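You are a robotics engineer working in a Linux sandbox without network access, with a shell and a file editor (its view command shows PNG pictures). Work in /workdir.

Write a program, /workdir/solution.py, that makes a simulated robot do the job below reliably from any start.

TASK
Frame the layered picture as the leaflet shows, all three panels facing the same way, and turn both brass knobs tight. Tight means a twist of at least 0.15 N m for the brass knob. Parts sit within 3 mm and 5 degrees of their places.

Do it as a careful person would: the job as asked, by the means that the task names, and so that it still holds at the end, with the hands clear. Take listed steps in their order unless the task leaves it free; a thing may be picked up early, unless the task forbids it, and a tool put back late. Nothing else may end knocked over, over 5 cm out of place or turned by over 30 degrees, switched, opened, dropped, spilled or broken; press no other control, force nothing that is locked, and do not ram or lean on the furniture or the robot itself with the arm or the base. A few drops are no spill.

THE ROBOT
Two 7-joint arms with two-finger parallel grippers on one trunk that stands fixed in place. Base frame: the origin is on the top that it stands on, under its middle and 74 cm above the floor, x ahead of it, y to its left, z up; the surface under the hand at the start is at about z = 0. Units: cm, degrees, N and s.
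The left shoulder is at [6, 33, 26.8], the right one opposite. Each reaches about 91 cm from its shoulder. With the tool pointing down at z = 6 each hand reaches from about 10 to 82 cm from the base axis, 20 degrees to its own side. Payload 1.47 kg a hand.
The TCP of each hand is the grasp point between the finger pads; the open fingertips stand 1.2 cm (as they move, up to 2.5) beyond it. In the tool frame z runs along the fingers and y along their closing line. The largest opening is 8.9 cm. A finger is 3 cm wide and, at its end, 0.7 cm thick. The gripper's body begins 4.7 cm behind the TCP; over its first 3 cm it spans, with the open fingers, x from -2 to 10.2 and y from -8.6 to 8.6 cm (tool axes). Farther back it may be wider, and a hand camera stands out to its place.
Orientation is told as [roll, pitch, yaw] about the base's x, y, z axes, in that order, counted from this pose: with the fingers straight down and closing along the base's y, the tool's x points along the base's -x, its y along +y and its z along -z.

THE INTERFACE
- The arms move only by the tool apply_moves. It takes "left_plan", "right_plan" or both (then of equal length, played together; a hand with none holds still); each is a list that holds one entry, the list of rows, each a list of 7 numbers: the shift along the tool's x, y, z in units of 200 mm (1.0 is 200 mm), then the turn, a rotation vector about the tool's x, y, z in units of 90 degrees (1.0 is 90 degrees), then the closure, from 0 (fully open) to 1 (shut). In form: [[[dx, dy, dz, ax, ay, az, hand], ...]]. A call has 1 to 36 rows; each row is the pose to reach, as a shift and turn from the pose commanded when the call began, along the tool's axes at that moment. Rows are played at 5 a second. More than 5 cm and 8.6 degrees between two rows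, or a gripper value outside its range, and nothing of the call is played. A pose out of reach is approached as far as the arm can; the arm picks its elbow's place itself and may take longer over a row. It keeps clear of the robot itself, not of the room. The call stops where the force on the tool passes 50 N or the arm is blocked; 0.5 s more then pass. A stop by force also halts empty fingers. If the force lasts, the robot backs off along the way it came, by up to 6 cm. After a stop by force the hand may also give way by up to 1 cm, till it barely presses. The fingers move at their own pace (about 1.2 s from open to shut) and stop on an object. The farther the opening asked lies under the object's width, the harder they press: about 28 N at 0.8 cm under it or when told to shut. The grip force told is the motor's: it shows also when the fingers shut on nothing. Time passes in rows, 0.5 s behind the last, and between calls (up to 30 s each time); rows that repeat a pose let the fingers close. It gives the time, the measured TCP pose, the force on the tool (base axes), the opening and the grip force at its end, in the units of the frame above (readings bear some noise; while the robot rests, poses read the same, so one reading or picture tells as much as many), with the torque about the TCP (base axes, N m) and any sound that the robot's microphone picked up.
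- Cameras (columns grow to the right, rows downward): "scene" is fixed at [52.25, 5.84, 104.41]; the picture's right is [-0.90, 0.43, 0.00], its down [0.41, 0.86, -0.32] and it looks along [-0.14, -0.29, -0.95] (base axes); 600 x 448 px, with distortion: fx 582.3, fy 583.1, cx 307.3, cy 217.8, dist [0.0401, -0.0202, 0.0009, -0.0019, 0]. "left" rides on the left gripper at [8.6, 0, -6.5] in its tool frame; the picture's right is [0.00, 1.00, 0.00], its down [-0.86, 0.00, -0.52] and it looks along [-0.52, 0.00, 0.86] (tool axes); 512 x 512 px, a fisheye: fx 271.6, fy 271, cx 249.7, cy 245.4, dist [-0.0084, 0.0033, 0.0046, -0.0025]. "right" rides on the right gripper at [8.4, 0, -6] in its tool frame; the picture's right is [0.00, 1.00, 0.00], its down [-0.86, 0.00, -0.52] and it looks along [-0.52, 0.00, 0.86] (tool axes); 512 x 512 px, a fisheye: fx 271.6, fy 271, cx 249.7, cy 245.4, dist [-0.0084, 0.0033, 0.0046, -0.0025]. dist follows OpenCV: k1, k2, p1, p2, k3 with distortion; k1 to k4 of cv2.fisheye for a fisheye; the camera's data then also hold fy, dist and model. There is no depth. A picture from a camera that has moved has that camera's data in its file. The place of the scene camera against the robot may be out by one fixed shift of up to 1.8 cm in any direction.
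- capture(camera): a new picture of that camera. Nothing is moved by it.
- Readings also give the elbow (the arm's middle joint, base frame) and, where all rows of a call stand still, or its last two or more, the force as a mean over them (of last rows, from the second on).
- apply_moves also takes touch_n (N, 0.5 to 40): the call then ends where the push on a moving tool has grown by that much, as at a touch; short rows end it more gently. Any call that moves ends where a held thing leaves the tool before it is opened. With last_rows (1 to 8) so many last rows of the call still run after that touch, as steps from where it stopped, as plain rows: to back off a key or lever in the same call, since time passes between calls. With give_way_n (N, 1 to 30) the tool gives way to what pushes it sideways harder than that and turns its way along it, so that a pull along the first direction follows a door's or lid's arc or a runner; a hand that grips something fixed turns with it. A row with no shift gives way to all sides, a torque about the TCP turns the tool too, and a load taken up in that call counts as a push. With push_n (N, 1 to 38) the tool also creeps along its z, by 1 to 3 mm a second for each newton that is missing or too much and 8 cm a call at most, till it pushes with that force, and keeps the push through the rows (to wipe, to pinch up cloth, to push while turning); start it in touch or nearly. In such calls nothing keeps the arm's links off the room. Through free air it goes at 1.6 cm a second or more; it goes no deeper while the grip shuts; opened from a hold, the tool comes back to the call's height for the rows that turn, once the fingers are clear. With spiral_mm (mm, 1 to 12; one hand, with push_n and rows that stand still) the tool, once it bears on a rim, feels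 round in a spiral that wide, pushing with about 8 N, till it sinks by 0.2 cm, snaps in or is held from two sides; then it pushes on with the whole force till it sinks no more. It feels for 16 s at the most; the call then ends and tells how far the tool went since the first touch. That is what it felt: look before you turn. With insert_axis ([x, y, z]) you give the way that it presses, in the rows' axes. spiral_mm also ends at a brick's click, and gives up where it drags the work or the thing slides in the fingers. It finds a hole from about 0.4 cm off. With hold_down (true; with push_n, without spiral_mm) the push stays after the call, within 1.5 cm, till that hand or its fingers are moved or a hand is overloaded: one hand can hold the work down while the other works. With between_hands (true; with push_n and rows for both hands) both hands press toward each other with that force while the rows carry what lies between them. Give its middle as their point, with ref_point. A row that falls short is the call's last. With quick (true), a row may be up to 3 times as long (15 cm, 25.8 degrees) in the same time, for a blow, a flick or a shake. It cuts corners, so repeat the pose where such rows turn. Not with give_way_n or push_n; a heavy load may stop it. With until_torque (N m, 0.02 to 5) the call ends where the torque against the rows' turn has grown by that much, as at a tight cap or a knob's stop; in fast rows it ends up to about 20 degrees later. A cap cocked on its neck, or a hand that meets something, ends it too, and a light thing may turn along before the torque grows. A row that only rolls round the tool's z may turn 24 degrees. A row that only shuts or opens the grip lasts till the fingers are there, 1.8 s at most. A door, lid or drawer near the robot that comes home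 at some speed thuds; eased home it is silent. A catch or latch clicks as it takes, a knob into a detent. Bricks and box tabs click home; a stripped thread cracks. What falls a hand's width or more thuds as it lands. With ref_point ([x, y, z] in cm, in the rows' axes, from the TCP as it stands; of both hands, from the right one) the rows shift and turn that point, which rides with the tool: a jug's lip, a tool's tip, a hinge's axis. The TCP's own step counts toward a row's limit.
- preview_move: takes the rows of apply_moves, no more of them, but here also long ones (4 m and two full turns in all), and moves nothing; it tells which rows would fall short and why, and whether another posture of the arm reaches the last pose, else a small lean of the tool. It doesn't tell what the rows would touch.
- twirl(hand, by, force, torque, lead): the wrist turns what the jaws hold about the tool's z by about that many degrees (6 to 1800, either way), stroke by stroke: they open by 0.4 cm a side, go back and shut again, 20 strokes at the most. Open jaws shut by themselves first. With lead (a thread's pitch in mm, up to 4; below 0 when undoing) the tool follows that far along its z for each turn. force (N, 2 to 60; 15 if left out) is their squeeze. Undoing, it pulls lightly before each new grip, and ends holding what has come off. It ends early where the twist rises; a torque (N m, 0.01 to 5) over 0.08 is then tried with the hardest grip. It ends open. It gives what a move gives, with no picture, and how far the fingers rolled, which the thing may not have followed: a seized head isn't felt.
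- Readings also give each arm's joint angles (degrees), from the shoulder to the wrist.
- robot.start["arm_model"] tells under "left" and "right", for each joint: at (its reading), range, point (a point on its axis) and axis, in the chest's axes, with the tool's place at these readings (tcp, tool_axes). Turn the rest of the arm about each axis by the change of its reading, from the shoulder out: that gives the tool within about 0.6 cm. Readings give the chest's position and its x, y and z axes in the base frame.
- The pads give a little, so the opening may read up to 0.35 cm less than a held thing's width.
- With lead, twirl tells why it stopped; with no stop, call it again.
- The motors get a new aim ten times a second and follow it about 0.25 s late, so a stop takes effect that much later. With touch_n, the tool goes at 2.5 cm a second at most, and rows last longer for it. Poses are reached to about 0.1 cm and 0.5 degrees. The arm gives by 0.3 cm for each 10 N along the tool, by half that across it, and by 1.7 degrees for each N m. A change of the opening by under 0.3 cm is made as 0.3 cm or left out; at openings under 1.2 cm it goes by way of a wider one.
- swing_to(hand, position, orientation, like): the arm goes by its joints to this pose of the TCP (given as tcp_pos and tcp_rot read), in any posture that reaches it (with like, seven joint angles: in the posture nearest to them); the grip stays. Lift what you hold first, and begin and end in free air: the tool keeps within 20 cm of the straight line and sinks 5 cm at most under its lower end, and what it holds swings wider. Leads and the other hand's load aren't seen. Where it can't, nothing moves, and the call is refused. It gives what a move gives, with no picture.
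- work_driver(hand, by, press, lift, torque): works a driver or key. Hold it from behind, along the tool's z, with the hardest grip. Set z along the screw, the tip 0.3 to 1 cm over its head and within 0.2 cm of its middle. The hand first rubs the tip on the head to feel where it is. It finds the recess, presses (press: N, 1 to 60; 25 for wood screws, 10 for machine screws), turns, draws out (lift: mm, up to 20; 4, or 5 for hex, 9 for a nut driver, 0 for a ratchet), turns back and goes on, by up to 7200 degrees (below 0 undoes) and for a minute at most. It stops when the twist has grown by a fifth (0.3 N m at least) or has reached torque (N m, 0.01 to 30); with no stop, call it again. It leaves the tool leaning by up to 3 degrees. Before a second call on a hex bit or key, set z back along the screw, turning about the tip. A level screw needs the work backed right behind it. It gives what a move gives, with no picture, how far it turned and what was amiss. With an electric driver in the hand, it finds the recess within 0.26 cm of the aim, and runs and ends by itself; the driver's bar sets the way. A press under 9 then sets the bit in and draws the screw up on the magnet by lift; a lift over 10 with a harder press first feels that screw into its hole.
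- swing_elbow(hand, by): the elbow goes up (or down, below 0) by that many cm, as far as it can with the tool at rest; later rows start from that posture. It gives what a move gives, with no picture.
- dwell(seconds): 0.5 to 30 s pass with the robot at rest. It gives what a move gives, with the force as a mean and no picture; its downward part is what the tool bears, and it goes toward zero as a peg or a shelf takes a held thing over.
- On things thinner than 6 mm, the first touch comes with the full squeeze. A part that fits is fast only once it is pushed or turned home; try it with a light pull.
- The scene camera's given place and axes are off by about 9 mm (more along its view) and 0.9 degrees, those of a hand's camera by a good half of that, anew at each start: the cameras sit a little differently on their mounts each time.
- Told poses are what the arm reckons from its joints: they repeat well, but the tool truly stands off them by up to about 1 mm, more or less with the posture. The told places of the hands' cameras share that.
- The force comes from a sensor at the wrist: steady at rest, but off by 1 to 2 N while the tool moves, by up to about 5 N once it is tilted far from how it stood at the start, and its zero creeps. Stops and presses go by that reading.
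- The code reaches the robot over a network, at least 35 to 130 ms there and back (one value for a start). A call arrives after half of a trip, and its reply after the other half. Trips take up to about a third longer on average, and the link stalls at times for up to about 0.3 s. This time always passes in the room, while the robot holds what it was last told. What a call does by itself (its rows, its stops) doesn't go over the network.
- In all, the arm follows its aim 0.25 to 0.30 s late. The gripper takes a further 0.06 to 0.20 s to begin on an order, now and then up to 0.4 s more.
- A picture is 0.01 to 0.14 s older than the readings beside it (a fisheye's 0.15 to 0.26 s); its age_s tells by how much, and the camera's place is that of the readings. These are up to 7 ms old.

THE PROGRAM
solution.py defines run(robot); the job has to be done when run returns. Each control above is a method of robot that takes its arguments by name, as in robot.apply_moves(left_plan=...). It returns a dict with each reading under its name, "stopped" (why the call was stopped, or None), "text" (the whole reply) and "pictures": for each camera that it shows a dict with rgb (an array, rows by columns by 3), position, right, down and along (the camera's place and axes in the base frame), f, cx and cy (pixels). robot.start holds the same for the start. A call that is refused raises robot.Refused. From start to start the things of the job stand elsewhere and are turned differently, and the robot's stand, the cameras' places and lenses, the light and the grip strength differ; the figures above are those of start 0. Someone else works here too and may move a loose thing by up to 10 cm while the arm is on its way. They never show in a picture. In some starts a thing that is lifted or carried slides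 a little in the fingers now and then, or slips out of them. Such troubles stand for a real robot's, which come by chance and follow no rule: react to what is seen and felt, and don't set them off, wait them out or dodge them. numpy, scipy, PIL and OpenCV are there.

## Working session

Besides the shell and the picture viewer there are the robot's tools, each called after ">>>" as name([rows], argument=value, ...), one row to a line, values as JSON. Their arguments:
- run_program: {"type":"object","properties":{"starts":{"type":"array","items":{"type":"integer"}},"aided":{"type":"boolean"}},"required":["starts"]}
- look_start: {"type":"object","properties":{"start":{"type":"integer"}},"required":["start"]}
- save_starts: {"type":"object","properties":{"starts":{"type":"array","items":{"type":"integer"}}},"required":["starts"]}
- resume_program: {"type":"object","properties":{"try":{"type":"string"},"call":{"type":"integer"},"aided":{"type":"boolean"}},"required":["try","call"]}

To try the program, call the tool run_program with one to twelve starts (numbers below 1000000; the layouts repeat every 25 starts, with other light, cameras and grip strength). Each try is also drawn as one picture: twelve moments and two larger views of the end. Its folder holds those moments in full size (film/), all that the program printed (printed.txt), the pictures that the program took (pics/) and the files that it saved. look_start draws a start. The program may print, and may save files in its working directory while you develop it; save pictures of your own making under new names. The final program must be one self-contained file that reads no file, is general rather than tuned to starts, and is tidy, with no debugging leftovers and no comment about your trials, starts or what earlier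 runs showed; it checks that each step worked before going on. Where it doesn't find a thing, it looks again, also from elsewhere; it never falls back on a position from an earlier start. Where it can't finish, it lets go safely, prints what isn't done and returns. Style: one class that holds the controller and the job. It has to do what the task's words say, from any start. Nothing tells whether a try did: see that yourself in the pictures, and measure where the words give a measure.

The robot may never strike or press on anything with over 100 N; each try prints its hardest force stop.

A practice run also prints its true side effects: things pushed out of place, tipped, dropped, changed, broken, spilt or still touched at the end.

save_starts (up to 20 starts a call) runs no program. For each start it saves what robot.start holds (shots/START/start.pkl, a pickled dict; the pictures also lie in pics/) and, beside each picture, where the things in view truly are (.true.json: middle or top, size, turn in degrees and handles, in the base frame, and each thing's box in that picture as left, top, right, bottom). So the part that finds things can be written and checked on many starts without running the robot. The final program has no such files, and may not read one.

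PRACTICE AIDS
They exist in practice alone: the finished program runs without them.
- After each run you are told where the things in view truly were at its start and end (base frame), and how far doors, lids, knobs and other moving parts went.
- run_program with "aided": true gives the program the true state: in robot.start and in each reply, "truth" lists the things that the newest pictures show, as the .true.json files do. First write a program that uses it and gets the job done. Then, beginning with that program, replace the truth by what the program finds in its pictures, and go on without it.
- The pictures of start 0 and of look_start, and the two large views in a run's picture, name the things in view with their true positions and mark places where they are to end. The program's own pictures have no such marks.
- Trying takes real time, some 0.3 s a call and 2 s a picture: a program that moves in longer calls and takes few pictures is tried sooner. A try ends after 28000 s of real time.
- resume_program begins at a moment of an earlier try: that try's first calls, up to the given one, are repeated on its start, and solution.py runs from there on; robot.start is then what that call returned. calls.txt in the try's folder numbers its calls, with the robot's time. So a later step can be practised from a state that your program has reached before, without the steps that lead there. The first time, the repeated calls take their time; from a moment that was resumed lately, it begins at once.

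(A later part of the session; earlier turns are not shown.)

```bash
cd /workdir && cat src/1_base.py
```

```text
"""Frames the layered picture: two posts, three panels, the rail and two brass knobs.

Lengths are in cm, angles in degrees, and poses are 4 x 4 matrices in the base frame.
"""
import contextlib
import itertools
from types import SimpleNamespace as Record

import cv2
import numpy as np
from scipy.ndimage import uniform_filter
from scipy.spatial.transform import Rotation

X, Y, Z = np.eye(3)


# ---------------------------------------------------------------- geometry

def unit(v):
    return v / np.maximum(np.linalg.norm(v, axis=-1, keepdims=True), 1e-9)


def shift(x=0.0, y=0.0, z=0.0):
    pose = np.eye(4)
    pose[:3, 3] = x, y, z
    return pose


def turn(axis, degrees):
    """The turn about the axis 'x', 'y' or 'z'; an array of angles gives an array of poses."""
    angle = np.radians(degrees)
    i, j = {'x': (1, 2), 'y': (2, 0), 'z': (0, 1)}[axis]
    pose = np.tile(np.eye(4), np.shape(angle) + (1, 1))
    pose[..., i, i] = pose[..., j, j] = np.cos(angle)
    pose[..., j, i] = np.sin(angle)
    pose[..., i, j] = -np.sin(angle)
    return pose


def make_pose(position, axes):
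    pose = shift(*position)
    pose[:3, :3] = axes
    return pose


def pose_along(position, z_axis, x_hint):
    """The pose with the given z axis whose x axis is as near to the hint as can be."""
    z_axis = unit(z_axis)
    y_axis = unit(np.cross(z_axis, x_hint + np.array([1e-5, 2e-5, 3e-5])))
    return make_pose(position, np.column_stack([np.cross(y_axis, z_axis), y_axis, z_axis]))


def flat_pose(x, y, z, yaw):
    return shift(x, y, z) @ turn('z', yaw)


def inverse(pose):
    return np.linalg.inv(pose)


def place(pose, points):
    return np.asarray(points, float) @ pose[:3, :3].T + pose[:3, 3]


def twist(step):
    """The pose for a shift and a rotation vector."""
    return make_pose(step[:3], Rotation.from_rotvec(step[3:], degrees=True).as_matrix())


def step_between(a, b):
    """The shift and rotation vector, in the axes of pose a, that lead to pose b."""
    change = inverse(a) @ b
    return np.r_[change[:3, 3], Rotation.from_matrix(change[:3, :3]).as_rotvec(degrees=True)]


def apart(a, b):
    """The distance and the angle between two poses."""
    step = step_between(a, b)
    return np.linalg.norm(step[:3]), np.linalg.norm(step[3:])


def angle_between(a, b):
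    return np.degrees(np.arccos(np.clip(np.sum(unit(a) * unit(b), axis=-1), -1, 1)))


def ramp(value, zero, one):
    return np.clip((value - zero) / (one - zero), 0, 1)


def boxes(*ranges):
    """Boxes as rows of centre (3), axes (9) and half sizes (3), from their x, y and z ranges."""
    ranges = np.array(ranges, float).reshape(-1, 3, 2)
    axes = np.tile(np.eye(3).ravel(), (len(ranges), 1))
    return np.hstack([ranges.mean(2), axes, np.ptp(ranges, axis=2) / 2])


def unpack(solid):
    return solid[..., :3], solid[..., 3:12].reshape(solid.shape[:-1] + (3, 3)), solid[..., 12:]


def place_boxes(pose, solid):
    """The boxes moved by a pose, or by each of an array of poses."""
    centre, axes, half = unpack(solid)
    centre = centre @ np.swapaxes(pose[..., :3, :3], -1, -2) + pose[..., None, :3, 3]
    axes = (pose[..., None, :3, :3] @ axes).reshape(centre.shape[:-1] + (9,))
    return np.concatenate([centre, axes, np.broadcast_to(half, centre.shape)], -1)


def cylinder(radius, height):
    """An upright cylinder, made up of boxes."""
    box = boxes(-0.92 * radius, 0.92 * radius, -0.39 * radius, 0.39 * radius, 0, height)
    return place_boxes(turn('z', np.arange(0, 180, 45)), box)[:, 0]


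def grown(solid, by):
    return solid + np.r_[np.zeros(12), np.full(3, by)]


def corners(solid):
    centre, axes, half = unpack(solid)
    signs = np.array(list(itertools.product((-1, 1), repeat=3)))
    return centre[..., None, :] + (signs * half[..., None, :]) @ np.swapaxes(axes, -1, -2)


def lowest(solid):
    centre, axes, half = unpack(solid)
    return (centre[..., 2] - np.sum(np.abs(axes[..., 2, :]) * half, -1)).min(-1)


def clearance(moving, fixed, enough=4.0):
    """The least gap, up to `enough`, between each set of moving boxes and the fixed boxes."""
    gaps = np.full(len(moving), float(enough))
    centre, _, half = unpack(moving)
    radius = np.linalg.norm(half, axis=-1)
    for middle, frame, size in zip(*unpack(fixed)):
        local = (centre - middle) @ frame
        outside = np.linalg.norm(np.maximum(np.abs(local) - size, 0), axis=-1)
        near = np.nonzero((outside - radius < gaps[:, None]) & (gaps[:, None] > -1))
        if not len(near[0]):
            continue
        _, axes, extent = unpack(moving[near])
        axes = frame.T @ axes
        own = np.swapaxes(axes, 1, 2)
        crossed = unit(np.cross(np.eye(3)[None, :, None], own[:, None]).reshape(-1, 9, 3) + 1e-7)
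        tests = np.concatenate([np.broadcast_to(np.eye(3), own.shape), own, crossed], 1)
        gap = (np.abs(tests @ local[near][:, :, None]) - np.abs(tests @ axes) @ extent[:, :, None])
        np.minimum.at(gaps, near[0], (gap[..., 0] - np.abs(tests) @ size).max(1))
    return gaps


def hidden(points, eye, solid):
    """Which of the points lie behind or inside one of the boxes, as seen from the eye."""
    centre, _, half = unpack(solid)
    middle = points.mean(0)
    sight = eye - middle
    share = np.clip((centre - middle) @ sight / (sight @ sight), 0, 1)
    aside = np.linalg.norm(centre - middle - share[:, None] * sight, axis=1)
    spread = np.linalg.norm(points - middle, axis=1).max()
    centre, axes, half = unpack(solid[aside < np.linalg.norm(half, axis=1) + spread * (1 - share)])
    start = (points - centre[:, None]) @ axes
    ray = (eye - points) @ axes + 1e-9
    first, second = (-half[:, None] - start) / ray, (half[:, None] - start) / ray
    enter, leave = np.minimum(first, second).max(2), np.maximum(first, second).min(2)
    return ((enter < leave) & (leave > 0) & (leave < 1)).any(0)


# ---------------------------------------------------------------- the robot's build

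HANDS = ('right', 'left')
OTHER = {'right': 'left', 'left': 'right'}
SHOULDER = {'right': np.array([6.0, -33.0, 26.8]), 'left': np.array([6.0, 33.0, 26.8])}
SENSE = {'right': np.ones(7), 'left': np.array([-1.0, 1, -1, 1, -1, 1, -1])}
JOINT_LOW = np.array([-175.0, -116, -175, 27, -175, -95, -175])
JOINT_HIGH = np.array([175.0, 118, 175, 181, 175, 178, 175])
UPPER_ARM = np.array([5.25, 0, 29.3])
FOREARM = np.array([-7.75, 0, 34.25])
WRIST_TO_TCP = np.array([-7.6, 0, 24.68])
TOOL_DOWN = turn('y', 180)
ROW_UNITS = (20, 20, 20, 90, 90, 90)
FULL_OPENING = 8.9
PAD_MIDDLE = 1.5
HAND_CAMERA = (8.6, 0, -6.7)
LINKS = (boxes((-4.8, 4.8, -7, 7, 4, 20), (-3, 9.5, -7, 7, 20, 34)),
         boxes((-11.5, 3, -8, 8, -4, 15), (-11.7, -3.8, -5, 5, 15, 37)),
         boxes((-4, 4, -6, 6, -4, 4), (-11.6, -3.6, -4, 4, -4.5, 6)))
TRUNK = np.vstack([place_boxes(shift(-0.4), cylinder(4.85, 4.3)),
                   boxes((-4.6, 4, -2.2, 2.2, 4, 7.5), (-9.8, 7.2, -2.9, 2.9, 7.2, 11)),
                   place_boxes(shift(0, 0, 10) @ turn('y', -14), boxes(-2.5, 2.5, -2, 2, 0, 90))])


def fingertip(opening):
    """How far the fingertips stand beyond the TCP."""
    return np.sqrt(30.25 - (opening / 2 - 0.9) ** 2) - 2.99


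def gripper_boxes(opening):
    """The gripper in the tool frame: two pads, two fingers, four links, the body, the camera."""
    tip, side = fingertip(opening), opening / 2
    limbs = [(1.5, side, side + 0.7, tip - 4.2, tip), (1.3, side + 0.1, side + 1.35, tip - 5.4, tip - 1.1),
             (1.0, side + 0.3, side + 3.2, tip - 7.2, tip - 4.7),
             (0.9, side + 2.5, 5.35 + 0.73 * side, tip - 9.2, tip - 6.0)]
    fingers = [(-x, x, s * y0, s * y1, z0, z1) for x, y0, y1, z0, z1 in limbs for s in (1, -1)]
    return boxes(*fingers, (-2.4, 2.4, -5.3, 5.3, -8.5, -4.7), (-3.7, 3.7, -5, 5, -19, -8.5),
                 (-5.8, -3, -1.8, 1.8, -12.2, -8.2), (3, 8, -0.6, 0.6, -12.6, -8.8),
                 (7.4, 10.8, -1.6, 1.6, -9.8, -6.0))


def link_poses(hand, joints):
    """The poses of the upper arm, the forearm, the wrist and the tool for arrays of joint angles."""
    q = np.moveaxis(np.asarray(joints, float) * SENSE[hand], -1, 0)
    upper = shift(*SHOULDER[hand]) @ turn('z', q[0]) @ turn('y', q[1]) @ turn('z', q[2])
    fore = upper @ shift(*UPPER_ARM) @ turn('y', q[3])
    wrist = fore @ shift(*FOREARM) @ turn('z', q[4]) @ turn('y', q[5])
    return upper, fore, wrist, wrist @ shift(*WRIST_TO_TCP) @ turn('z', 180 + q[6])


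def arm_boxes(hand, joints):
    """The moving links: upper arm (two boxes), forearm (two) and wrist (two)."""
    return np.concatenate([place_boxes(pose, link) for pose, link in zip(link_poses(hand, joints), LINKS)], -2)


def column_boxes(hand):
    """The arm's foot, column and shoulder."""
    rest = boxes((-5.5, 5.5, -5.5, 5.5, 0, 1), (-9, 0, -2.5, 2.5, 0, 7), (-5.5, 5.5, -5.5, 5.5, 20, 32))
    return place_boxes(shift(*SHOULDER[hand][:2]), np.vstack([cylinder(4.9, 21), rest]))


def keep_out(hand, shoulder):
    """The room round an arm's column, with this radius at the shoulder, that the robot lets no gripper into."""
    zone = np.vstack([cylinder(8.2, 10), cylinder(6.8, 22), place_boxes(shift(z=22), cylinder(shoulder, 11))])
    return place_boxes(shift(*SHOULDER[hand][:2]), zone)


def all_postures(hand, tools, step):
    """Inverse kinematics over a sweep of the last joint: the tool's index and the joint angles."""
    roll = np.arange(-168, 168.1, step)
    wrist = tools[:, None, :3, :3] @ turn('z', 180 - roll)[:, :3, :3]
    reach = tools[:, None, :3, 3] - SHOULDER[hand] - wrist @ WRIST_TO_TCP
    upper, fore = np.linalg.norm(UPPER_ARM), np.linalg.norm(FOREARM)
    bend = (np.sum(reach ** 2, -1) - upper ** 2 - fore ** 2) / (2 * upper * fore)
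    index, which = np.nonzero(np.abs(bend) < 0.97)
    wrist, reach, roll = wrist[index, which], unit(reach[index, which]), roll[which]
    elbow = np.degrees(np.arccos(bend[index, which])) + angle_between(UPPER_ARM, FOREARM)
    bent = turn('y', elbow)[:, :3, :3]
    local = unit(UPPER_ARM + bent @ FOREARM)
    a, b = np.sum(reach * wrist[:, :, 2], 1), -np.sum(reach * wrist[:, :, 0], 1)
    cosine = np.sum(local * bent[:, :, 2], 1) / np.hypot(a, b)
    keep = np.repeat(np.nonzero(np.abs(cosine) < 1)[0], 2)
    index, wrist, reach, bent, local = (v[keep] for v in (index, wrist, reach, bent, local))
    pitch = np.arctan2(b, a)[keep] + np.resize([1, -1], len(keep)) * np.arccos(cosine[keep])
    along = np.cos(pitch)[:, None] * wrist[:, :, 2] - np.sin(pitch)[:, None] * wrist[:, :, 0]

    def frame(u, v):
        normal = unit(np.cross(u, v))
        return np.stack([u, normal, np.cross(u, normal)], 2)

    arm = frame(reach, along) @ np.swapaxes(frame(local, bent[:, :, 2]), 1, 2)
    rest = np.swapaxes(arm @ bent, 1, 2) @ wrist
    lean = np.where(arm[:, 2, 0] < 0, 1, -1)
    joints = np.degrees(np.column_stack([
        np.arctan2(lean * arm[:, 1, 2], lean * arm[:, 0, 2]), lean * np.arccos(np.clip(arm[:, 2, 2], -1, 1)),
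        np.arctan2(lean * arm[:, 2, 1], -lean * arm[:, 2, 0]), np.radians(elbow[keep]),
        np.arctan2(-rest[:, 0, 1], rest[:, 1, 1]), pitch, np.radians(roll[keep])]))
    joints = (joints * SENSE[hand] + 180) % 360 - 180
    inside = joint_room(joints).min(1) > 5
    return index[inside], joints[inside]


def joint_room(joints):
    return np.minimum(joints - JOINT_LOW, JOINT_HIGH - joints)


def follow(hand, joints, tools):
    """The postures next to the given ones that reach the tool poses, and which of them do."""
    scale = np.array([20, 20, 20, 1])
    for _ in range(4):
        poses = link_poses(hand, joints[:, None] + 0.01 * np.eye(8, 7, -1))[3]
        slopes = 100 * ((poses[:, 1:] - poses[:, :1]) * scale).reshape(-1, 7, 16)
        miss = ((tools - poses[:, 0]) * scale).reshape(-1, 16, 1)
        change = np.linalg.solve(slopes @ np.swapaxes(slopes, 1, 2) + 1e-4 * np.eye(7), slopes @ miss)
        joints = joints + np.clip(change[..., 0], -15, 15)
    return joints, (np.abs(miss).max((1, 2)) < 0.1) & (joint_room(joints).min(1) > 4)


def strain(joints):
    """How awkward the postures are."""
    return ((joints[:, 2] / 50) ** 2 + 0.3 * (joints[:, 4] / 90) ** 2 + 0.5 * ramp(joints[:, 5], 20, -10)
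            + np.sum(ramp(joint_room(joints), 30, 5) ** 2, 1))


def self_clearance(hand, joints, gripper):
    """The least gap that an arm, with these boxes in its tool frame, leaves to itself and its column."""
    upper, fore, wrist, tool = link_poses(hand, joints)
    gripper = place_boxes(tool, gripper)
    end = np.concatenate([place_boxes(wrist, LINKS[2]), gripper], 1)
    return np.min([clearance(np.concatenate([place_boxes(fore, LINKS[1]), end], 1), column_boxes(hand)),
                   clearance(gripper[:, :len(gripper_boxes(0))], keep_out(hand, 6.8)),
                   clearance(place_boxes(inverse(upper), end), LINKS[0]),
                   clearance(place_boxes(inverse(fore), gripper), LINKS[1]) + 2], 0)


# ---------------------------------------------------------------- the things' shapes

# What tells a surface from its surroundings: weights of the logarithms of red, green and blue.
NONE, ANY, BLACK, PALE, BRASS, WOOD, GREEN, BLUE, PINK = range(9)
CONTRAST = np.array([[0, 0, 0], [0, 0, 0], [-0.3, -0.5, -0.2], [0.7, 0, 0.5], [0.7, 0.1, -0.8],
                     [1.0, 0.3, -0.7], [-0.6, 0.4, -0.5], [-0.7, 0, 0.7], [0.7, -1.4, 0.7]])

PLINTH_TOP = 2.8
SOCKET = 9.7
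POST_HEIGHT = 12.5
STUD_TOP = 15.1
TENON = 1.5
GROOVE_PITCH = 1.4
RAIL_HEIGHT = 1.6
PANEL_HALF = 9.05
RACK_FLOOR = 1.0
RACK_TOP = 2.4
RACK_PITCH = 5.25
OVER_RACK = 7.0
SLOTS = np.array([flat_pose(0, k * RACK_PITCH, RACK_FLOOR, yaw) for k in (-1, 0, 1) for yaw in (0, 180)])
SLOT_RIM = [(9.2, 0.3, 1.4), (-9.2, 0.3, 1.4), (-9.2, -0.3, 1.4), (9.2, -0.3, 1.4)]
FLIPS = np.array([np.eye(4)] + [turn(axis, 180) for axis in 'xyz'])
PLAY = np.array([0.08, 0.15, 0, 1.0, 0.2, 0.5])
THREAD = 0.1
STROKE = 140
TIGHT_NM = 0.25
KNOB_BASE = -1.2
KNOB_PROFILE = np.array([(1.08, -1.2), (1.28, -0.94), (1.28, 0.1), (1.06, 0.58), (0.93, 0.84),
                         (0.75, 1.04), (0.52, 1.19), (0.27, 1.27), (0, 1.3)])


def panel_top(name, x):
    """The height of a panel's upper edge along its length."""
    mean, swing, crest, wave = {'meadow': (4.9, 0.5, 0, 9.05), 'hills': (7.5, 1.3, -4.3, 13.6),
                                'sky': (12.4, 0, 0, 1)}[name]
    return mean + swing * np.cos(2 * np.pi * (x - crest) / wave)


def edge(a, b, first, second, outline, crease, spacing=0.8, weight=1.0):
    """Samples of the edge between two faces: point, direction, the faces' normals, the contrast
    where it is an outline, the contrast where both faces are seen, and the length it stands for."""
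    a, b = np.array(a, float), np.array(b, float)
    length = np.linalg.norm(b - a)
    count = max(1, round(length / spacing))
    points = a + ((np.arange(count) + 0.5) / count)[:, None] * (b - a)
    rest = np.r_[unit(b - a), first, second, outline, crease, weight * length / count]
    return np.hstack([points, np.tile(rest, (count, 1))])
< truncated lines 349-457 >
... 1.25 / np.linalg.norm(eye))
    radial = unit(normal * (1, 1, 0))
    extent = np.column_stack([np.sum(normal * radial, 1), normal[:, 2]]) @ KNOB_PROFILE.T
    radius, height = KNOB_PROFILE[extent.argmax(1)].T
    outline = np.hstack([radial * radius[:, None] + Z * height[:, None], np.cross(sight, out),
                         normal + sight, normal - sight, np.tile([BRASS, NONE, 0.3], (len(out), 1))])
    return [outline] + ([hole_edges(circle(0, KNOB_BASE, 0.33)[::-1], -Z, ANY, weight=1)]
                        if sight[2] < -0.45 else [])


PANELS = ('meadow', 'hills', 'sky')
STEPS = ('post', 'post', *PANELS, 'rail', 'knob', 'knob')
SHAPES = {
    'plinth': plinth_shape(), 'post': post_shape(), 'rail': rail_shape(), 'leaflet': leaflet_shape(),
    'meadow': panel_shape('meadow', GREEN), 'hills': panel_shape('hills', BLUE), 'sky': panel_shape('sky', PINK),
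    'knob': Record(solid=boxes((-1.15, 1.15, -1.15, 1.15, KNOB_BASE, 0.3), (-0.7, 0.7, -0.7, 0.7, 0, 1.15)),
                   edges=np.zeros((0, 15))),
    'board': stand_shape((-12.5, 12.5, -11, 11, 0, 0.8), (-7.5, 7.5, 4.25, 9.75, 0.8, 2.6)),
    'rack': stand_shape((-10.75, 10.75, -8, 8, 0, RACK_FLOOR), (-10, 10, -7.25, 7.25, RACK_FLOOR, RACK_TOP)),
}


def new_thing(kind, pose, base=None):
    """A thing may sit in a base, or be in a hand, which holds it at a pose in the tool frame."""
    return Record(kind=kind, pose=pose, base=base, hand=None, hold=None, misses=0, failed=[],
                  fallen=False, tight=False, done=False)


def in_rack(thing):
    return thing.base is not None and thing.base.kind == 'rack'


def on_edge(thing):
    return thing.kind in PANELS and thing.pose[2, 2] > 0.9


def upright(panel):
    """The pose that a panel on its lower edge has if it doesn't lean."""
    if in_rack(panel):
        return min(panel.base.pose @ SLOTS, key=lambda pose: sum(apart(pose, panel.pose)))
    return panel.pose @ turn('x', -np.degrees(np.arcsin(panel.pose[2, 1])))


def laid_flat(panel):
    """The pose that a lying panel has if nothing is between it and the table."""
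    middle = middle_of(panel)
    level = pose_along((*middle[:2], 0.2), panel.pose[2, 1] * Z, panel.pose[:3, 0]) @ turn('x', 90)
    return level @ shift(*-place(inverse(panel.pose), middle))


def lookalikes(thing):
    """The poses that a distant view may have taken for each other."""
    if thing.kind == 'post':
        return [thing.pose, thing.pose @ flat_pose(0.4, 0, 0, 180)]
    if thing.kind == 'knob':
        axes = [Z, -Z] + [pose[:3, 0] for pose in SPINS[::2]]
        return [thing.pose] + [pose_along(thing.pose[:3, 3], axis, X) for axis in axes]
    return [thing.pose]


def solid_of(thing):
    return place_boxes(thing.pose, SHAPES[thing.kind].solid)


def middle_of(thing):
    points = corners(SHAPES[thing.kind].solid).reshape(-1, 3)
    return place(thing.pose, (points.min(0) + points.max(0)) / 2)


# ---------------------------------------------------------------- grasps

SPINS = turn('z', np.arange(0, 360, 30))


def new_grasp(point, side, lean, depth, width, cost, slide=0.0, exact=True, spare=1.4):
    """A grasp from above, turned by `side` and leaned about the closing line, whose fingertips
    stand `depth` beyond the point. Its pose is the tool's in the frame of the thing. Only an exact
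    one will do for fitting the thing into the frame."""
    pose = (shift(*point) @ turn('z', side) @ TOOL_DOWN @ turn('y', lean)
            @ shift(slide, 0, depth - fingertip(width)))
    return Record(pose=pose, width=width, opening=width + spare, cost=cost, exact=exact,
                  solid=np.vstack([gripper_boxes(width + spare), gripper_boxes(width)[:2]]))


def post_grasps():
    for side, lean, height in itertools.product((0, 90, 180, 270), range(-105, 106, 15), (10.5, 8.5, 6)):
        width = 2.0 if side % 180 else 4.6
        cost = abs(lean) / 150 + 0.6 * (lean > 20) + 0.2 * (width < 3) + 0.1 * abs(height - 9)
        yield new_grasp((0.2, 0, height), side, lean, 1.5, width, cost)
        if abs(lean) >= 30 and width > 3:
            depth = (0.7 - 1.5 * abs(np.cos(np.radians(lean)))) / abs(np.sin(np.radians(lean)))
            yield new_grasp((0.2, 0, height), side, lean, depth, width, cost + 0.8 - 0.4 * depth)
    # Where it lies close to something, the fingertips take it wherever there is room.
    for side, lean, height, depth in itertools.product((0, 90, 180, 270), (-105, -90, -75, 75, 90, 105),
                                                       np.arange(1, 12, 1.5), (-0.3, 0, 0.6)):
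        yield new_grasp((0.2, 0, height), side, lean, depth, 2.0 if side % 180 else 4.6,
                        5 + abs(height - 6) / 2 - 2 * depth, exact=False, spare=0.7)


def panel_grasps(name):
    """A panel's pose in the fingers can be seen only if the camera looks at its end from outside."""
    xs = [*np.arange(-6, 6.1, 0.75), -8, 8]
    for side, lean, x, overlap in itertools.product((0, 180), range(-50, 51, 10), xs, (1.5, 2.7)):
        cost = abs(lean) / 40 + abs(x) / 4 + 0.8 * (2.7 - overlap)
        grasp = new_grasp((x, 0, panel_top(name, x) - overlap + 1), side, lean, 1.0, 0.4, cost, spare=0.9)
        grasp.exact = abs(place(grasp.pose, HAND_CAMERA)[0]) > PANEL_HALF + 1.5 and abs(x) < 7
        yield grasp
    # A low panel that lies flat is taken across its height, where its edges run parallel.
    places = {'meadow': (0, -4.5, 4.5), 'hills': (2.5,), 'sky': ()}[name]
    for x, face, side, lean, depth in itertools.product(places, (90, -90), (0, 180), range(-45, 46, 15), (-0.08, 0.05, 0.4, 1)):
        width = panel_top(name, x + np.array([0, 1.2])).max()
        grasp = new_grasp((0, 0, -depth), side, lean, 0, width, 6 + abs(lean) / 15 - 3 * depth, 1.5 * np.sign(lean), False)
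        grasp.pose = shift(x, 0, width / 2) @ turn('x', face) @ grasp.pose
        yield grasp


def rail_grasps():
    for side, lean, x in itertools.product((0, 180), range(-45, 46, 15), (0, -2, 2, -4, 4, -6, 6)):
        depth = (0.5 - 1.5 * abs(np.sin(np.radians(lean)))) / np.cos(np.radians(lean))
        yield new_grasp((x, 0, 0), side, lean, depth, 4.6, abs(lean) / 40 + abs(x) / 4)
        yield new_grasp((1.3 * x, 0, 0), side, lean, depth - 0.6, 4.6, 5 + abs(lean) / 20 + abs(x) / 2, spare=0.7)


def knob_grasps():
    """The more of the knob's fluted side lies well within the pads, the better."""
    yield new_grasp((0, 0, -0.9), 0, 0, 0, 2.55, 0)
    flute = np.linspace(-0.94, 0.1, 7)[:, None] * Z
    for lean, slide, depth in itertools.product(range(-165, 181, 15), (-0.8, -0.4, 0, 0.4, 0.8), (0.1, 0.4, 0.75)):
        grasp = new_grasp((0, 0, -0.5), 0, lean, depth, 2.55, 0, slide, False)
        x, _, z = place(inverse(grasp.pose), flute).T
        cover = ramp(np.minimum(fingertip(2.55) - z, 1.5 - np.abs(x)), 0, 0.5).mean()
        grasp.cost = 0.5 + abs(slide) / 2 + 4 * (1 - cover)
        if cover > 0.35:
            yield grasp
    # In a tight corner it is taken like a ball, from any side; most finely graded from above.
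    sides = itertools.product((-60, -30, 30, 60, 90), range(-165, 181, 15), [0], ((0, 0.8), (0, 0.35), (-0.7, 0.5), (0.7, 0.5)))
    above = itertools.product((-8, 0, 8), range(-40, 41, 8), range(0, 30, 5), ((-0.75, 0.35), (0.75, 0.35)))
    for tilt, lean, spin, (slide, depth) in (*sides, *above):
        grasp = new_grasp((0, 0, 0), 0, lean, depth, 2.75, 7 + abs(slide) - 2 * depth, slide, False, 0.8)
        grasp.pose = flat_pose(0, 0, -0.15, spin) @ turn('x', tilt) @ grasp.pose
        yield grasp


def usable_grasps(kind, grasps):
    """Those of the grasps in which only the fingers are near the thing."""
    grasps = list(grasps)
    bodies = np.array([place_boxes(grasp.pose, grasp.solid[8:13]) for grasp in grasps])
    return list(itertools.compress(grasps, clearance(bodies, SHAPES[kind].solid) > 0.5))


GRASPS = {kind: usable_grasps(kind, grasps) for kind, grasps in [
    ('post', post_grasps()), ('rail', rail_grasps()), ('knob', knob_grasps()),
    *[(name, panel_grasps(name)) for name in PANELS]]}


def new_spot(base, poses, depth=0.0, drops=(0,), costs=0.0, final=False):
    """A place for a thing: the poses it may have there, in the frame of a base or of the room, how
    deep it sits, the heights from which it may be let go, and what speaks against each pose."""
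    return Record(base=base, poses=[shift(z=drop) @ pose for drop in drops for pose in poses], depth=depth,
                  drops=np.repeat(drops, len(poses)), final=final,
                  costs=(2 * np.sqrt(drops)[:, None] + np.broadcast_to(costs, len(poses))).ravel())


def knob_spot(ground, tilt):
    """A place on the ground for a knob whose axis is to rest at this tilt. If it is set down
    somewhat askew, it settles by itself."""
    askew = np.array([0, 15, 30] * 2)
    poses = [ground @ shift(z=(KNOB_PROFILE @ (abs(tilted[0, 2]), -tilted[2, 2])).max()) @ spin @ tilted
             for tilted in turn('y', (tilt + askew) * np.repeat([1, -1], 3)) for spin in SPINS]
    return new_spot(None, poses, costs=np.repeat(askew / 40, len(SPINS)))


def spot_pose(spot, pose):
    return pose if spot.base is None else spot.base.pose @ pose


def cheapest(options, complaint):
    if not options:
        raise RuntimeError(complaint)
    return min(options, key=lambda option: option.cost)


def way_out(tools, depth):
    """The poses through which the tool leaves with a thing that sits so deep: up, then away."""
    risen = shift(z=depth + 0.7) @ tools
    upward = (tools[..., 2:3, 2:3] < -0.2) & (depth > 0)
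    return risen, np.where(upward, shift(z=4) @ risen, risen @ shift(z=-6))


# ---------------------------------------------------------------- pictures

# Where the survey looks from: hand, distance and bearing from its shoulder, height, turn of the tool.
SURVEY = (('right', 46, -48, 40, -40), ('left', 46, -50, 40, 0), ('left', 34, -60, 40, 60),
          ('left', 34, -35, 40, 30), ('right', 60, -38, 36, 0), ('right', 60, -15, 36, 0),
          ('right', 36, -25, 40, 100), ('right', 42, 25, 40, 0), ('right', 32, 0, 40, -30))
CELL = 0.5
GRID = np.stack(np.meshgrid(np.arange(-25, 105, CELL), np.arange(-105, 45, CELL)), -1).astype(np.float32)

# How far a fit may move a thing: three shifts and three turns, as standard deviations.
LOOSE = (1.0, 1.0, 0.6, 8.0, 8.0, 10.0)
FLAT = (1.5, 1.5, 0.01, 0.02, 0.02, 10.0)
GRIPPED = (0.8, 0.05, 0.8, 1.0, 8.0, 1.0)
LEVEL = (0.5, 0.08, 0.01, 1.0, 0.05, 1.0)
LAID = (1.0, 0.01, 1.0, 0.02, 10.0, 0.02)
SLOTTED = (0.08, 0.04, 0.01, 1.5, 0.03, 0.2)
KNOWN = (0.07, 0.07, 0.05, 0.3, 0.4, 0.3)
# How far edges are looked for in the rounds of a fit from a rough pose, in pixels.
WIDE = (12, 8, 5, 3, 2, 1.5)


def project(lens, camera, points):
    """The pixels at which a fisheye camera at the given pose sees the points."""
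    local = (points - camera[:3, 3].astype(points.dtype)) @ camera[:3, :3].astype(points.dtype)
    aside = np.hypot(local[..., 0], local[..., 1]) + 1e-9
    angle = np.minimum(np.arctan2(aside, local[..., 2]), 1.4)
    k, square = [float(v) for v in lens['dist']], angle * angle
    scale = angle * (1 + square * (k[0] + square * (k[1] + square * (k[2] + square * k[3])))) / aside
    return np.stack([lens['cx'] + lens['f'] * scale * local[..., 0],
                     lens['cy'] + lens['fy'] * scale * local[..., 1]], -1)


def sample(image, pixels, how=cv2.INTER_LINEAR):
    """The image's values at a list or a table of pixels; 0 outside."""
    values = cv2.remap(image, np.array(pixels, np.float32, ndmin=3), None, how)
    return values[0] if pixels.ndim == 2 else values


def on_map(plan, points):
    return sample(plan, (points[..., :2] - GRID[0, 0]) / CELL)


def materials(rgb):
    """How much each pixel looks like each material, with the table top as the colour reference."""
    image = cv2.GaussianBlur(rgb.astype(np.float32), (0, 0), 0.8) + 4
    r, g, b = np.moveaxis(image, 2, 0)
    top = (g * g > 1.22 * r * b) & (g > b) & (g > r) & (r > 0.55 * g) & (b > 0.6 * g) & (g > 45)
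    tone = np.log(image / (np.percentile(image[top], 65, axis=0) if top.sum() > 500 else (118, 145, 122)))
    light, red, blue = tone[..., 1], tone[..., 0] - tone[..., 1], tone[..., 2] - tone[..., 1]
    table = ramp(np.hypot(red, blue), 0.13, 0.07) * ramp(light, -1.25, -0.95)
    floor = ramp(red, 0.33, 0.39) * ramp(np.abs(blue), 0.12, 0.08) * ramp(light, -1.2, -1.0)
    grey = ramp(blue, 0.08, 0.12) * ramp(red, 0.36, 0.3) * ramp(light, -0.15, -0.35)
    found = dict(
        table=table, floor=floor,
        black=np.maximum(grey, ramp(light, -0.8, -1.05) * (1 - table) * (1 - floor))
        * ramp(blue, 0.4, 0.3) * ramp(blue, -0.45, -0.3),
        pale=ramp(np.abs(red - 0.26), 0.11, 0.07) * ramp(np.abs(blue - 0.05), 0.12, 0.08) * ramp(light, -0.4, -0.2),
        wood=ramp(np.abs(red - 0.5), 0.23, 0.17) * ramp(blue, -0.08, -0.14) * ramp(blue, -0.48, -0.38)
        * ramp(light, -1.2, -1),
        brass=ramp(red, 0.15, 0.27) * ramp(red, 0.85, 0.75) * ramp(blue, -0.35, -0.45),
        meadow=ramp(red, 0.3, 0.2) * ramp(blue, -0.25, -0.4),
        hills=ramp(blue, 0.35, 0.5),
        sky=ramp(red, 0.42, 0.5) * ramp(blue, 0.06, 0.12))
    return {name: (255 * share).astype(np.uint8) for name, share in found.items()}


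def patch_kernel(patches, yaw, cell):
    """A filter that sums the weighted means over rectangles (weight, x, y, length, width)."""
    reach = int(max(np.hypot(abs(x) + a / 2, abs(y) + b / 2) for _, x, y, a, b in patches) / cell) + 1
    steps = np.arange(-reach, reach + 1) * cell
    local = np.stack(np.meshgrid(steps, steps), -1) @ turn('z', yaw)[:2, :2]
    kernel = np.zeros(local.shape[:2], np.float32)
    for weight, x, y, length, width in patches:
        inside = ramp((np.abs(local - (x, y)) - (length / 2, width / 2)).max(-1), cell / 2, -cell / 2)
        kernel += weight * inside / inside.sum()
    return kernel


def framed(length, width, rim=1.5, weight=0.6):
    """A rectangle that counts for a match, within a frame that counts against it."""
    x, y = (length + rim) / 2 + 0.5, (width + rim) / 2 + 0.5
    return [(1, 0, 0, length, width)] + [patch for s in (1, -1) for patch in (
        (-weight / 4, s * x, 0, rim, width), (-weight / 4, 0, s * y, length, rim))]


def best_matches(layers, yaws, least, count, thin=1, spacing=3.0):
    """The best places (x, y, yaw) for patterns of patches on plan maps."""
    grid = GRID[::thin, ::thin]
    scores = np.array([sum(cv2.filter2D(plan[::thin, ::thin], -1, patch_kernel(patches, yaw, CELL * thin),
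                                        borderType=cv2.BORDER_CONSTANT) for plan, patches in layers)
                       for yaw in yaws])
    best, which = scores.max(0), scores.argmax(0)
    found = []
    while len(found) < count and best.max() > least:
        cell = np.unravel_index(best.argmax(), best.shape)
        found.append((*grid[cell].astype(float), yaws[which[cell]]))
        best[np.linalg.norm(grid - grid[cell], axis=-1) < spacing] = -1
    return found
```

```bash
cd /workdir && cat src/2_motion.py
```

```text
class PictureFramer:
    """The robot's controller and its job. A step that doesn't work raises a RuntimeError."""

    def __init__(self, robot):
        self.robot = robot
        self.reading = robot.start
        self.aim = {}
        self.closure = dict.fromkeys(HANDS, 0.0)
        self.parked = set()
        self.balked = {hand: [] for hand in HANDS}
        self.bumps = 0
        self.mount = {}
        self.calibrated = set()
        self.things = []
        self.wall = boxes()
        self.table = np.ones(GRID.shape[:2], bool)
        self.bare = ~self.table

    def all_of(self, *kinds):
        return [thing for thing in self.things if thing.kind in kinds]

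    @property
    def plinth(self):
        return self.all_of('plinth')[0]

    def steps_left(self):
        return STEPS[sum(thing.done for thing in self.things):]

    def family(self, thing):
        """The thing and all that sits in it."""
        return [thing] + [other for other in self.things if other.base is thing]

    def others(self, things):
        return [other for other in self.things if not any(other is thing for thing in things)]

    def relocate(self, thing, pose):
        change = pose @ inverse(thing.pose)
        for member in self.family(thing)[1:]:
            member.pose = change @ member.pose
        thing.pose = pose

    # ------------------------------------------------------------ moving

    def tool(self, hand):
        axes = Rotation.from_euler('xyz', self.reading[hand + '_tcp_rot'], degrees=True).as_matrix()
        return make_pose(self.reading[hand + '_tcp_pos'], axes) @ TOOL_DOWN

    def commanded(self, hand):
        """The pose that the tool was last told to take; it rests a little off it."""
        return self.aim.setdefault(hand, self.tool(hand))

    def width(self, hand):
        return self.reading[hand + '_grip_width']

    def joints(self, hand):
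        return np.array(self.reading[hand + '_joint angles'], float)

    def held(self, hand):
        return [thing for thing in self.things if thing.hand == hand]

    def hand_solid(self, hand):
        """The gripper and what it holds, in the tool frame."""
        return np.vstack([gripper_boxes(self.width(hand))] + [
            place_boxes(thing.hold, SHAPES[thing.kind].solid) for thing in self.held(hand)])

    def arm_solid(self, hand):
        return np.vstack([column_boxes(hand), arm_boxes(hand, self.joints(hand)),
                          place_boxes(self.tool(hand), self.hand_solid(hand))])

    def obstacles(self, hand, ignore=()):
        """What a hand has to keep clear of; the other arm is among it once it is folded up."""
        things = [solid_of(thing) for thing in self.others([*ignore, *self.held(hand)])]
        arms = [grown(self.arm_solid(other), 1) for other in self.parked - {hand}]
        return np.vstack([TRUNK, self.wall, keep_out(OTHER[hand], 14.5)] + things + arms)

    def note(self, reply):
        """Takes in a reply's readings. True if the call ran to its end."""
        self.reading = reply
        for hand in HANDS:
            distance, angle = apart(self.commanded(hand), self.tool(hand))
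            if reply['stopped'] or distance > 0.45 or angle > 2:
                del self.aim[hand]
        self.bumps += 'passed its limit' in (reply['stopped'] or '')
        if 'left the tool' in (reply['stopped'] or ''):
            self.reading = {**self.robot.dwell(seconds=2), 'stopped': reply['stopped']}
        for hand in HANDS:
            for thing in self.held(hand):
                thing.pose = self.tool(hand) @ thing.hold
                if self.width(hand) < 0.6 * thing.grasp.width:
                    thing.hand, thing.base, thing.fallen = None, None, True
                    thing.pose = shift(z=-lowest(solid_of(thing))) @ thing.pose
                    raise RuntimeError(f'the {thing.kind} slipped out of the fingers')
        return not reply['stopped']

    def play(self, hand, path, **options):
        """Plays a row for each pose of the path. True if nothing stopped it."""
        for first in range(0, len(path), 36):
            start, poses = self.commanded(hand), path[first:first + 36]
            rows = [(step_between(start, pose) / ROW_UNITS).tolist() + [self.closure[hand]] for pose in poses]
            self.aim[hand] = poses[-1]
            if not self.note(self.robot.apply_moves(**{hand + '_plan': [rows]}, **options)):
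                return False
        return True

    def glide(self, hand, *poses, pace=3.5, **options):
        """Moves in straight lines through the poses, by `pace` cm a row. True if nothing stopped it."""
        path, last = [], self.commanded(hand)
        for pose in poses:
            step = step_between(last, pose)
            count = int(max(np.linalg.norm(step[:3]), np.linalg.norm(step[3:]) / 2.3) / pace) + 1
            path += [last @ twist(step * k / count) for k in range(1, count + 1)]
            last = pose
        return self.play(hand, path, **options)

    def move(self, hand, *poses, **options):
        """Glides through free air."""
        if not self.glide(hand, *poses, **options) or apart(self.tool(hand), poses[-1])[0] > 0.6:
            self.balked[hand].append(poses[-1])
            raise RuntimeError(f'the {hand} hand did not get through: {self.reading["stopped"] or "out of reach"}')

    def roll(self, hand, tool, pace, **options):
        """Rolls the tool to the pose's turn, by `pace` degrees a row. True if nothing stopped it."""
        degrees = step_between(self.commanded(hand), tool)[5]
        turns = turn('z', np.linspace(0, degrees, int(abs(degrees) / pace) + 2)[1:])
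        return self.play(hand, self.commanded(hand) @ turns, **options)

    def hover(self, hand, tool, point):
        """Comes down to the pose, and corrects the aim till the point (in the tool frame) is right
        over its place: the joints stick a little."""
        self.glide(hand, shift(z=0.4) @ tool, tool, pace=0.4)
        for _ in range(4):
            miss = (place(tool, point) - place(self.tool(hand), point))[:2]
            if np.abs(miss).max() < 0.035:
                break
            self.glide(hand, shift(*(0.7 * miss)) @ self.commanded(hand))

    def skim(self, hand, tool, gap):
        """Comes down to the pose; if the ground is felt close under it, to this gap over the ground."""
        free = self.glide(hand, shift(z=-0.4) @ tool, pace=0.05, touch_n=1.5)
        self.glide(hand, tool if free else shift(z=gap + 0.03) @ self.tool(hand))

    def grip(self, hand, opening):
        closure = float(1 - opening / FULL_OPENING)
        if closure != self.closure[hand]:
            self.closure[hand] = closure
            self.play(hand, [self.commanded(hand)])

    def swing(self, hand, joints):
        """Goes to the posture by the joints; in halves if that is far from straight, or is refused."""
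        postures = np.linspace(self.joints(hand), joints, 3)
        tools = link_poses(hand, postures)[3]
        first, middle, last = tools[:, :3, 3]
        if np.linalg.norm(middle - (first + last) / 2) < 12 and middle[2] > min(first[2], last[2]) - 2:
            angles = Rotation.from_matrix((tools[2] @ TOOL_DOWN)[:3, :3]).as_euler('xyz', degrees=True)
            try:
                reply = self.robot.swing_to(hand=hand, position=last.tolist(), orientation=angles.tolist(),
                                            like=joints.tolist())
                self.aim[hand] = tools[2]
                if self.note(reply):
                    return
                raise RuntimeError(f'the {hand} arm was stopped: {self.reading["stopped"]}')
            except self.robot.Refused:
                if np.ptp(postures, axis=0).max() < 12:
                    raise
        self.swing(hand, postures[1])
        self.swing(hand, joints)

    def travel(self, hand, joints):
        """Takes the arm to the posture, clear of everything."""
        self.park(OTHER[hand])
        self.parked.discard(hand)
        self.take_route(hand, joints)

    def take_route(self, hand, joints):
        for refusals in range(5):
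            route = next(itertools.islice(self.routes(hand, joints), 2 * refusals, None), None)
            if route is None:
                break
            with contextlib.suppress(self.robot.Refused):
                for posture, straight in route:
                    tool = link_poses(hand, posture)[3]
                    if not straight:
                        self.swing(hand, posture)
                    elif not self.glide(hand, tool):
                        raise RuntimeError(f'the {hand} arm was stopped: {self.reading["stopped"]}')
                    if apart(self.tool(hand), tool)[0] > 0.6:
                        break
                else:
                    return
        self.balked[hand].append(link_poses(hand, joints)[3])
        raise RuntimeError(f'no free way was found for the {hand} arm')

    def park(self, hand):
        """Folds the arm up, away from the work."""
        if hand in self.parked:
            return
        tools = np.array([self.ready_pose(hand, 28, azimuth, 40) for azimuth in range(-120, 121, 10)])
        costs, postures = self.postures(hand, [tools], self.hand_solid(hand), self.obstacles(hand), 2.5)
        work = np.array([thing.pose[:3, 3] for thing in self.others(self.all_of('leaflet'))] + [SHOULDER[OTHER[hand]]])
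        costs -= np.linalg.norm(tools[:, None, :2, 3] - work[:, :2], axis=2).min(1).clip(0, 48) / 10
        costs += np.abs(postures - self.joints(hand))[:, 0] / 500
        if costs.min() == np.inf:
            raise RuntimeError(f'there is no room to fold the {hand} arm up')
        self.take_route(hand, postures[costs.argmin()])
        self.parked.add(hand)

    @staticmethod
    def ready_pose(hand, radius, azimuth, height, spin=0):
        """A pose with the tool pointing down, at a distance and a bearing from the shoulder."""
        return flat_pose(*SHOULDER[hand][:2], height, azimuth) @ flat_pose(radius, 0, 0, 180 + spin) @ TOOL_DOWN

    # ------------------------------------------------------------ planning

    def postures(self, hand, stages, gripper, obstacles, margin):
        """For tool poses that run through the stages, the cost (infinite if it can't be done)
        and the posture at the last stage. Poses like those that the arm has balked at cost more."""
        count = len(stages[0])
        gripper = np.broadcast_to(gripper, (count,) + gripper.shape[-2:])
        gaps = np.full(count, 4.0)
        for tools in stages + [(a + b) / 2 for a, b in zip(stages, stages[1:])]:
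            free = gaps > margin
            solid = place_boxes(tools[free], gripper[free])
            gaps[free] = np.min([gaps[free], clearance(solid, obstacles, margin + 1), lowest(solid)], 0)
        index, joints = all_postures(hand, stages[0][gaps > margin], 8)
        index, cost = np.nonzero(gaps > margin)[0][index], strain(joints)
        order = np.lexsort((cost, index))
        rank = np.arange(len(order)) - np.searchsorted(index[order], index[order])
        costs, postures = np.full(count, np.inf), np.zeros((count, 7))
        for batch in (order[rank < 2], order[(rank >= 2) & (rank % 2 == 0)]):
            batch = batch[cost[batch] + 1 < costs[index[batch]]]
            which, posture, total = index[batch], joints[batch], cost[batch]
            for tools in stages:
                posture, reached = follow(hand, posture, tools[which])
                arm = arm_boxes(hand, posture)
                room = np.min([clearance(arm, obstacles) - 1, lowest(arm) - 1,
                               self_clearance(hand, posture, gripper[which])], 0)
                total = np.maximum(total, strain(posture) + 2 * ramp(room, 2.5, 0))
                which, posture, total = (v[reached & (room > 0)] for v in (which, posture, total))
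            for k in np.argsort(-total):
                if total[k] < costs[which[k]]:
                    costs[which[k]], postures[which[k]] = total[k], posture[k]
        for pose in self.balked[hand]:
            costs += 3 * ramp(np.abs((np.array(stages) - pose) * (20, 20, 20, 1)).max((2, 3)).min(0), 12, 2)
        return costs + ramp(gaps, margin + 0.7, margin), postures

    def routes(self, hand, goal):
        """Clear routes to the posture, the shortest first: straight up, by the joints, straight down.
        A route is a list of postures, each with whether the tool goes there in a straight line."""
        start, gripper = self.joints(hand), self.hand_solid(hand)
        obstacles = np.vstack([self.obstacles(hand), grown(self.arm_solid(OTHER[hand]), 1)])

        def room(postures, leeway=1.5):
            solid = np.concatenate([arm_boxes(hand, postures), place_boxes(link_poses(hand, postures)[3], gripper)], 1)
            return solid[..., :3], np.min([clearance(solid, obstacles, 3), lowest(solid) - 3,
                                           self_clearance(hand, postures, gripper) + leeway], 0)

        ends, end_room = room(np.array([start, goal]))
        end_room = np.minimum(0.8 * end_room, end_room - 0.1)

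        def clear(first, last, leeway=1.5):
            places, gaps = room(np.linspace(first, last, int(np.abs(last - first).max() / 3) + 3)[1:], leeway)
            gone = np.linalg.norm(places[:, None] - ends, axis=3).max(2)
            needed = np.minimum(end_room + 0.4 * gone, np.maximum(end_room, -0.5) + 0.06 * gone).min(1)
            return np.all(gaps > np.minimum(needed, 2.5))

        def lifts(posture):
            found = [posture]
            while len(found) < 7:
                higher, reached = follow(hand, found[-1][None], shift(z=5) @ link_poses(hand, found[-1])[3])
                if not reached[0] or not clear(found[-1], higher[0], 2.8):
                    break
                found.append(higher[0])
            return found

        def length(*postures):
            return np.linalg.norm(np.diff(postures, axis=0) * (1, 1, 1, 1, 0.6, 0.6, 0.4), axis=1).sum()

        def join(out, back):
            postures = out + back[::-1]
            return ([(out[0], True)] * (out[0] is not start) + [(posture, False) for posture in postures[1:]]
                    + [(goal, True)] * (back[0] is not goal))

        trees = [[[posture] for posture in lifts(end)] for end in (start, goal)]
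        for out, back in sorted(itertools.product(*trees), key=lambda pair: length(start, *pair[0], *pair[1], goal)):
            if clear(out[-1], back[-1]):
                yield join(out, back)
        # Detours grow at random from both ends till they meet.
        chance = np.random.default_rng(0)
        for side, spread in zip(itertools.cycle((1, -1)), np.linspace(8, 35, 1200)):
            own, other = trees[::side]
            root, target = (tree[chance.integers(len(tree))][-1] for tree in (own, other))
            via = root + chance.uniform(0, 0.6) * (target - root) + chance.normal(0, spread, 7)
            if joint_room(via).min() > 5 and room(via[None])[1][0] > 2.9:
                branches = sorted(own, key=lambda branch: length(*branch) / 2 + length(branch[-1], via))[:3]
                branch = next((branch for branch in branches if clear(branch[-1], via)), None)
                if branch:
                    own.append(branch + [via])
                    facing = min(other, key=lambda branch: length(branch[-1], via))
                    if clear(via, facing[-1]):
                        yield join(*(own[-1], facing)[::side])

    def ways(self, thing, spot, hand, grasps, margin=0.12):
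        """For each grasp that can do it, the best way to take the thing from the spot or set it there."""
        if not grasps or np.linalg.norm(spot_pose(spot, spot.poses[0])[:3, 3] - SHOULDER[hand]) > 100:
            return []
        tools = np.array([spot_pose(spot, pose) @ grasp.pose for pose in spot.poses for grasp in grasps])
        gripper = np.array([grasp.solid for grasp in grasps] * len(spot.poses))
        rolls = np.array([-2, -1, 0, 1, 2, 1, 0]) * STROKE / 4 if thing.kind == 'knob' and spot.depth else [0]
        stages = [tools @ turn('z', roll) for roll in rolls] + [*way_out(tools, spot.depth)]
        costs, postures = self.postures(hand, stages, gripper, self.obstacles(hand, [thing]), margin)
        middles = np.repeat([middle_of(new_thing(thing.kind, spot_pose(spot, pose))) for pose in spot.poses], len(grasps), 0)
        costs += 0.15 * np.abs(np.cross(middles - (tools @ (0, 0, PAD_MIDDLE, 1))[:, :3], tools[:, :3, 1])[:, 2])
        costs = costs.reshape(len(spot.poses), -1) + spot.costs[:, None]
        return [Record(cost=costs[k, g] + grasp.cost / 2, hand=hand, grasp=grasp, spot=spot, pose=spot.poses[k],
                       drop=spot.drops[k], joints=postures[k * len(grasps) + g])
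                for g, (grasp, k) in enumerate(zip(grasps, costs.argmin(0))) if costs[k, g] < np.inf]

    def transfers(self, thing, source, targets, grasps):
        """For each target that can be reached, the cheapest pair of ways that takes the thing there."""
        found = {}
        for hand in HANDS:
            effort = 0.7 * (hand in self.parked) + 1.0 * (hand not in self.calibrated)
            picks = sorted(self.ways(thing, source, hand, grasps), key=lambda way: way.cost)[:200]
            picks = {id(way.grasp): way for way in picks}
            for k, target in enumerate(targets):
                for put in self.ways(thing, target, hand, [way.grasp for way in picks.values()]):
                    pick = picks[id(put.grasp)]
                    doubt = sum(2 * ramp(np.dot(apart(grasp.pose, put.grasp.pose), (10, 1)), 30, 0)
                                for grasp in thing.failed)
                    transfer = Record(cost=effort + pick.cost + put.cost + doubt, pick=pick, put=put)
                    if k not in found or transfer.cost < found[k].cost:
                        found[k] = transfer
        return sorted(found.values(), key=lambda transfer: transfer.cost)

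    def plan(self, thing):
        """The transfer that takes the thing to its goal, or else to a rest from which it can go on."""
        grasps, source, goals = GRASPS[thing.kind], self.source(thing), self.goals(thing.kind)
        exact = [grasp for grasp in grasps if grasp.exact]
        options = self.transfers(thing, source, goals, exact)[:1]
        if not options or options[0].cost > 6:
            for transfer in self.transfers(thing, source, self.rests(thing), grasps)[:8]:
                onward = self.transfers(thing, transfer.put.spot, goals, exact)
                transfer.cost += 2.5 + (onward[0].cost if onward else 20)
                options.append(transfer)
        return min(options, key=lambda option: option.cost, default=None)

    def plan_push(self, panel):
        """The shortest push on an edge that brings a lying panel to where it can be grasped: the hand,
        its posture above the edge, and the tool's poses at the start and at the end."""
        ground, level = self.ground_under(panel), laid_flat(panel)
        fixed = np.vstack([TRUNK, self.wall, *map(column_boxes, HANDS), *map(solid_of, self.others([panel]))])
        grasps, height = [grasp for grasp in GRASPS[panel.kind] if grasp.width > 1], panel_top(panel.kind, -1.5)
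        sides = [(PANEL_HALF * X + height / 2 * Z, -X), (-PANEL_HALF * X + height / 2 * Z, X), (0 * Z, Z), (height * Z, -Z)]
        chance = np.random.default_rng(0)
        yaws, leans, rolls, aside = chance.uniform(-1, 1, (4, 1500)) * [[180], [45], [25], [1.5]]
        tools = turn('z', yaws) @ TOOL_DOWN @ turn('y', leans) @ turn('x', rolls) @ shift(z=-fingertip(0))
        tools[:, 2, 3] -= lowest(place_boxes(tools, gripper_boxes(0)))
        for askew, distance, (rim, inward) in itertools.product((0, -20, 20), range(3, 24, 2), sides):
            ahead = unit(place(turn('z', askew), level[:3, :3] @ inward))
            path = np.array([shift(*(k * ahead)) for k in range(distance + 2)])
            gaps = clearance(place_boxes(path, solid_of(panel)), fixed)
            point, end = place(panel.pose, rim), place(path[-2], solid_of(panel)[:, :3])
            floor = on_map(ground, point + path[:, :3, 3]).max()
            if (gaps.min() < min(gaps[0], 0) - 0.7 or floor > point[2] + 0.2
                    or on_map(np.float32(self.table), end + 6 * ahead).min() < 1):
                continue
            spot = new_spot(None, [shift(z=on_map(ground, end).max()) @ path[-2] @ level], OVER_RACK)
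            if not any(self.ways(panel, spot, hand, grasps) for hand in HANDS):
                continue
            point[2] = max(floor + 0.15, point[2] - 1)
            first = tools.copy()
            first[:, :3, 3] += point + aside[:, None] * np.cross(Z, ahead) - 2.5 * ahead
            last = shift(*((distance + 2.5) * ahead)) @ first
            stages = [*way_out(last, OVER_RACK)[::-1], last, first, *way_out(first, OVER_RACK)]
            for hand in HANDS:
                costs, postures = self.postures(hand, stages, gripper_boxes(0), self.obstacles(hand, [panel]), 0.1)
                k = np.argmin(costs + 2 * np.abs(aside) + 10 * tools[:, 2, 2])
                if costs[k] < np.inf:
                    return hand, postures[k], first[k], last[k]
        raise RuntimeError(f'no way was found to take hold of the {panel.kind}')
```

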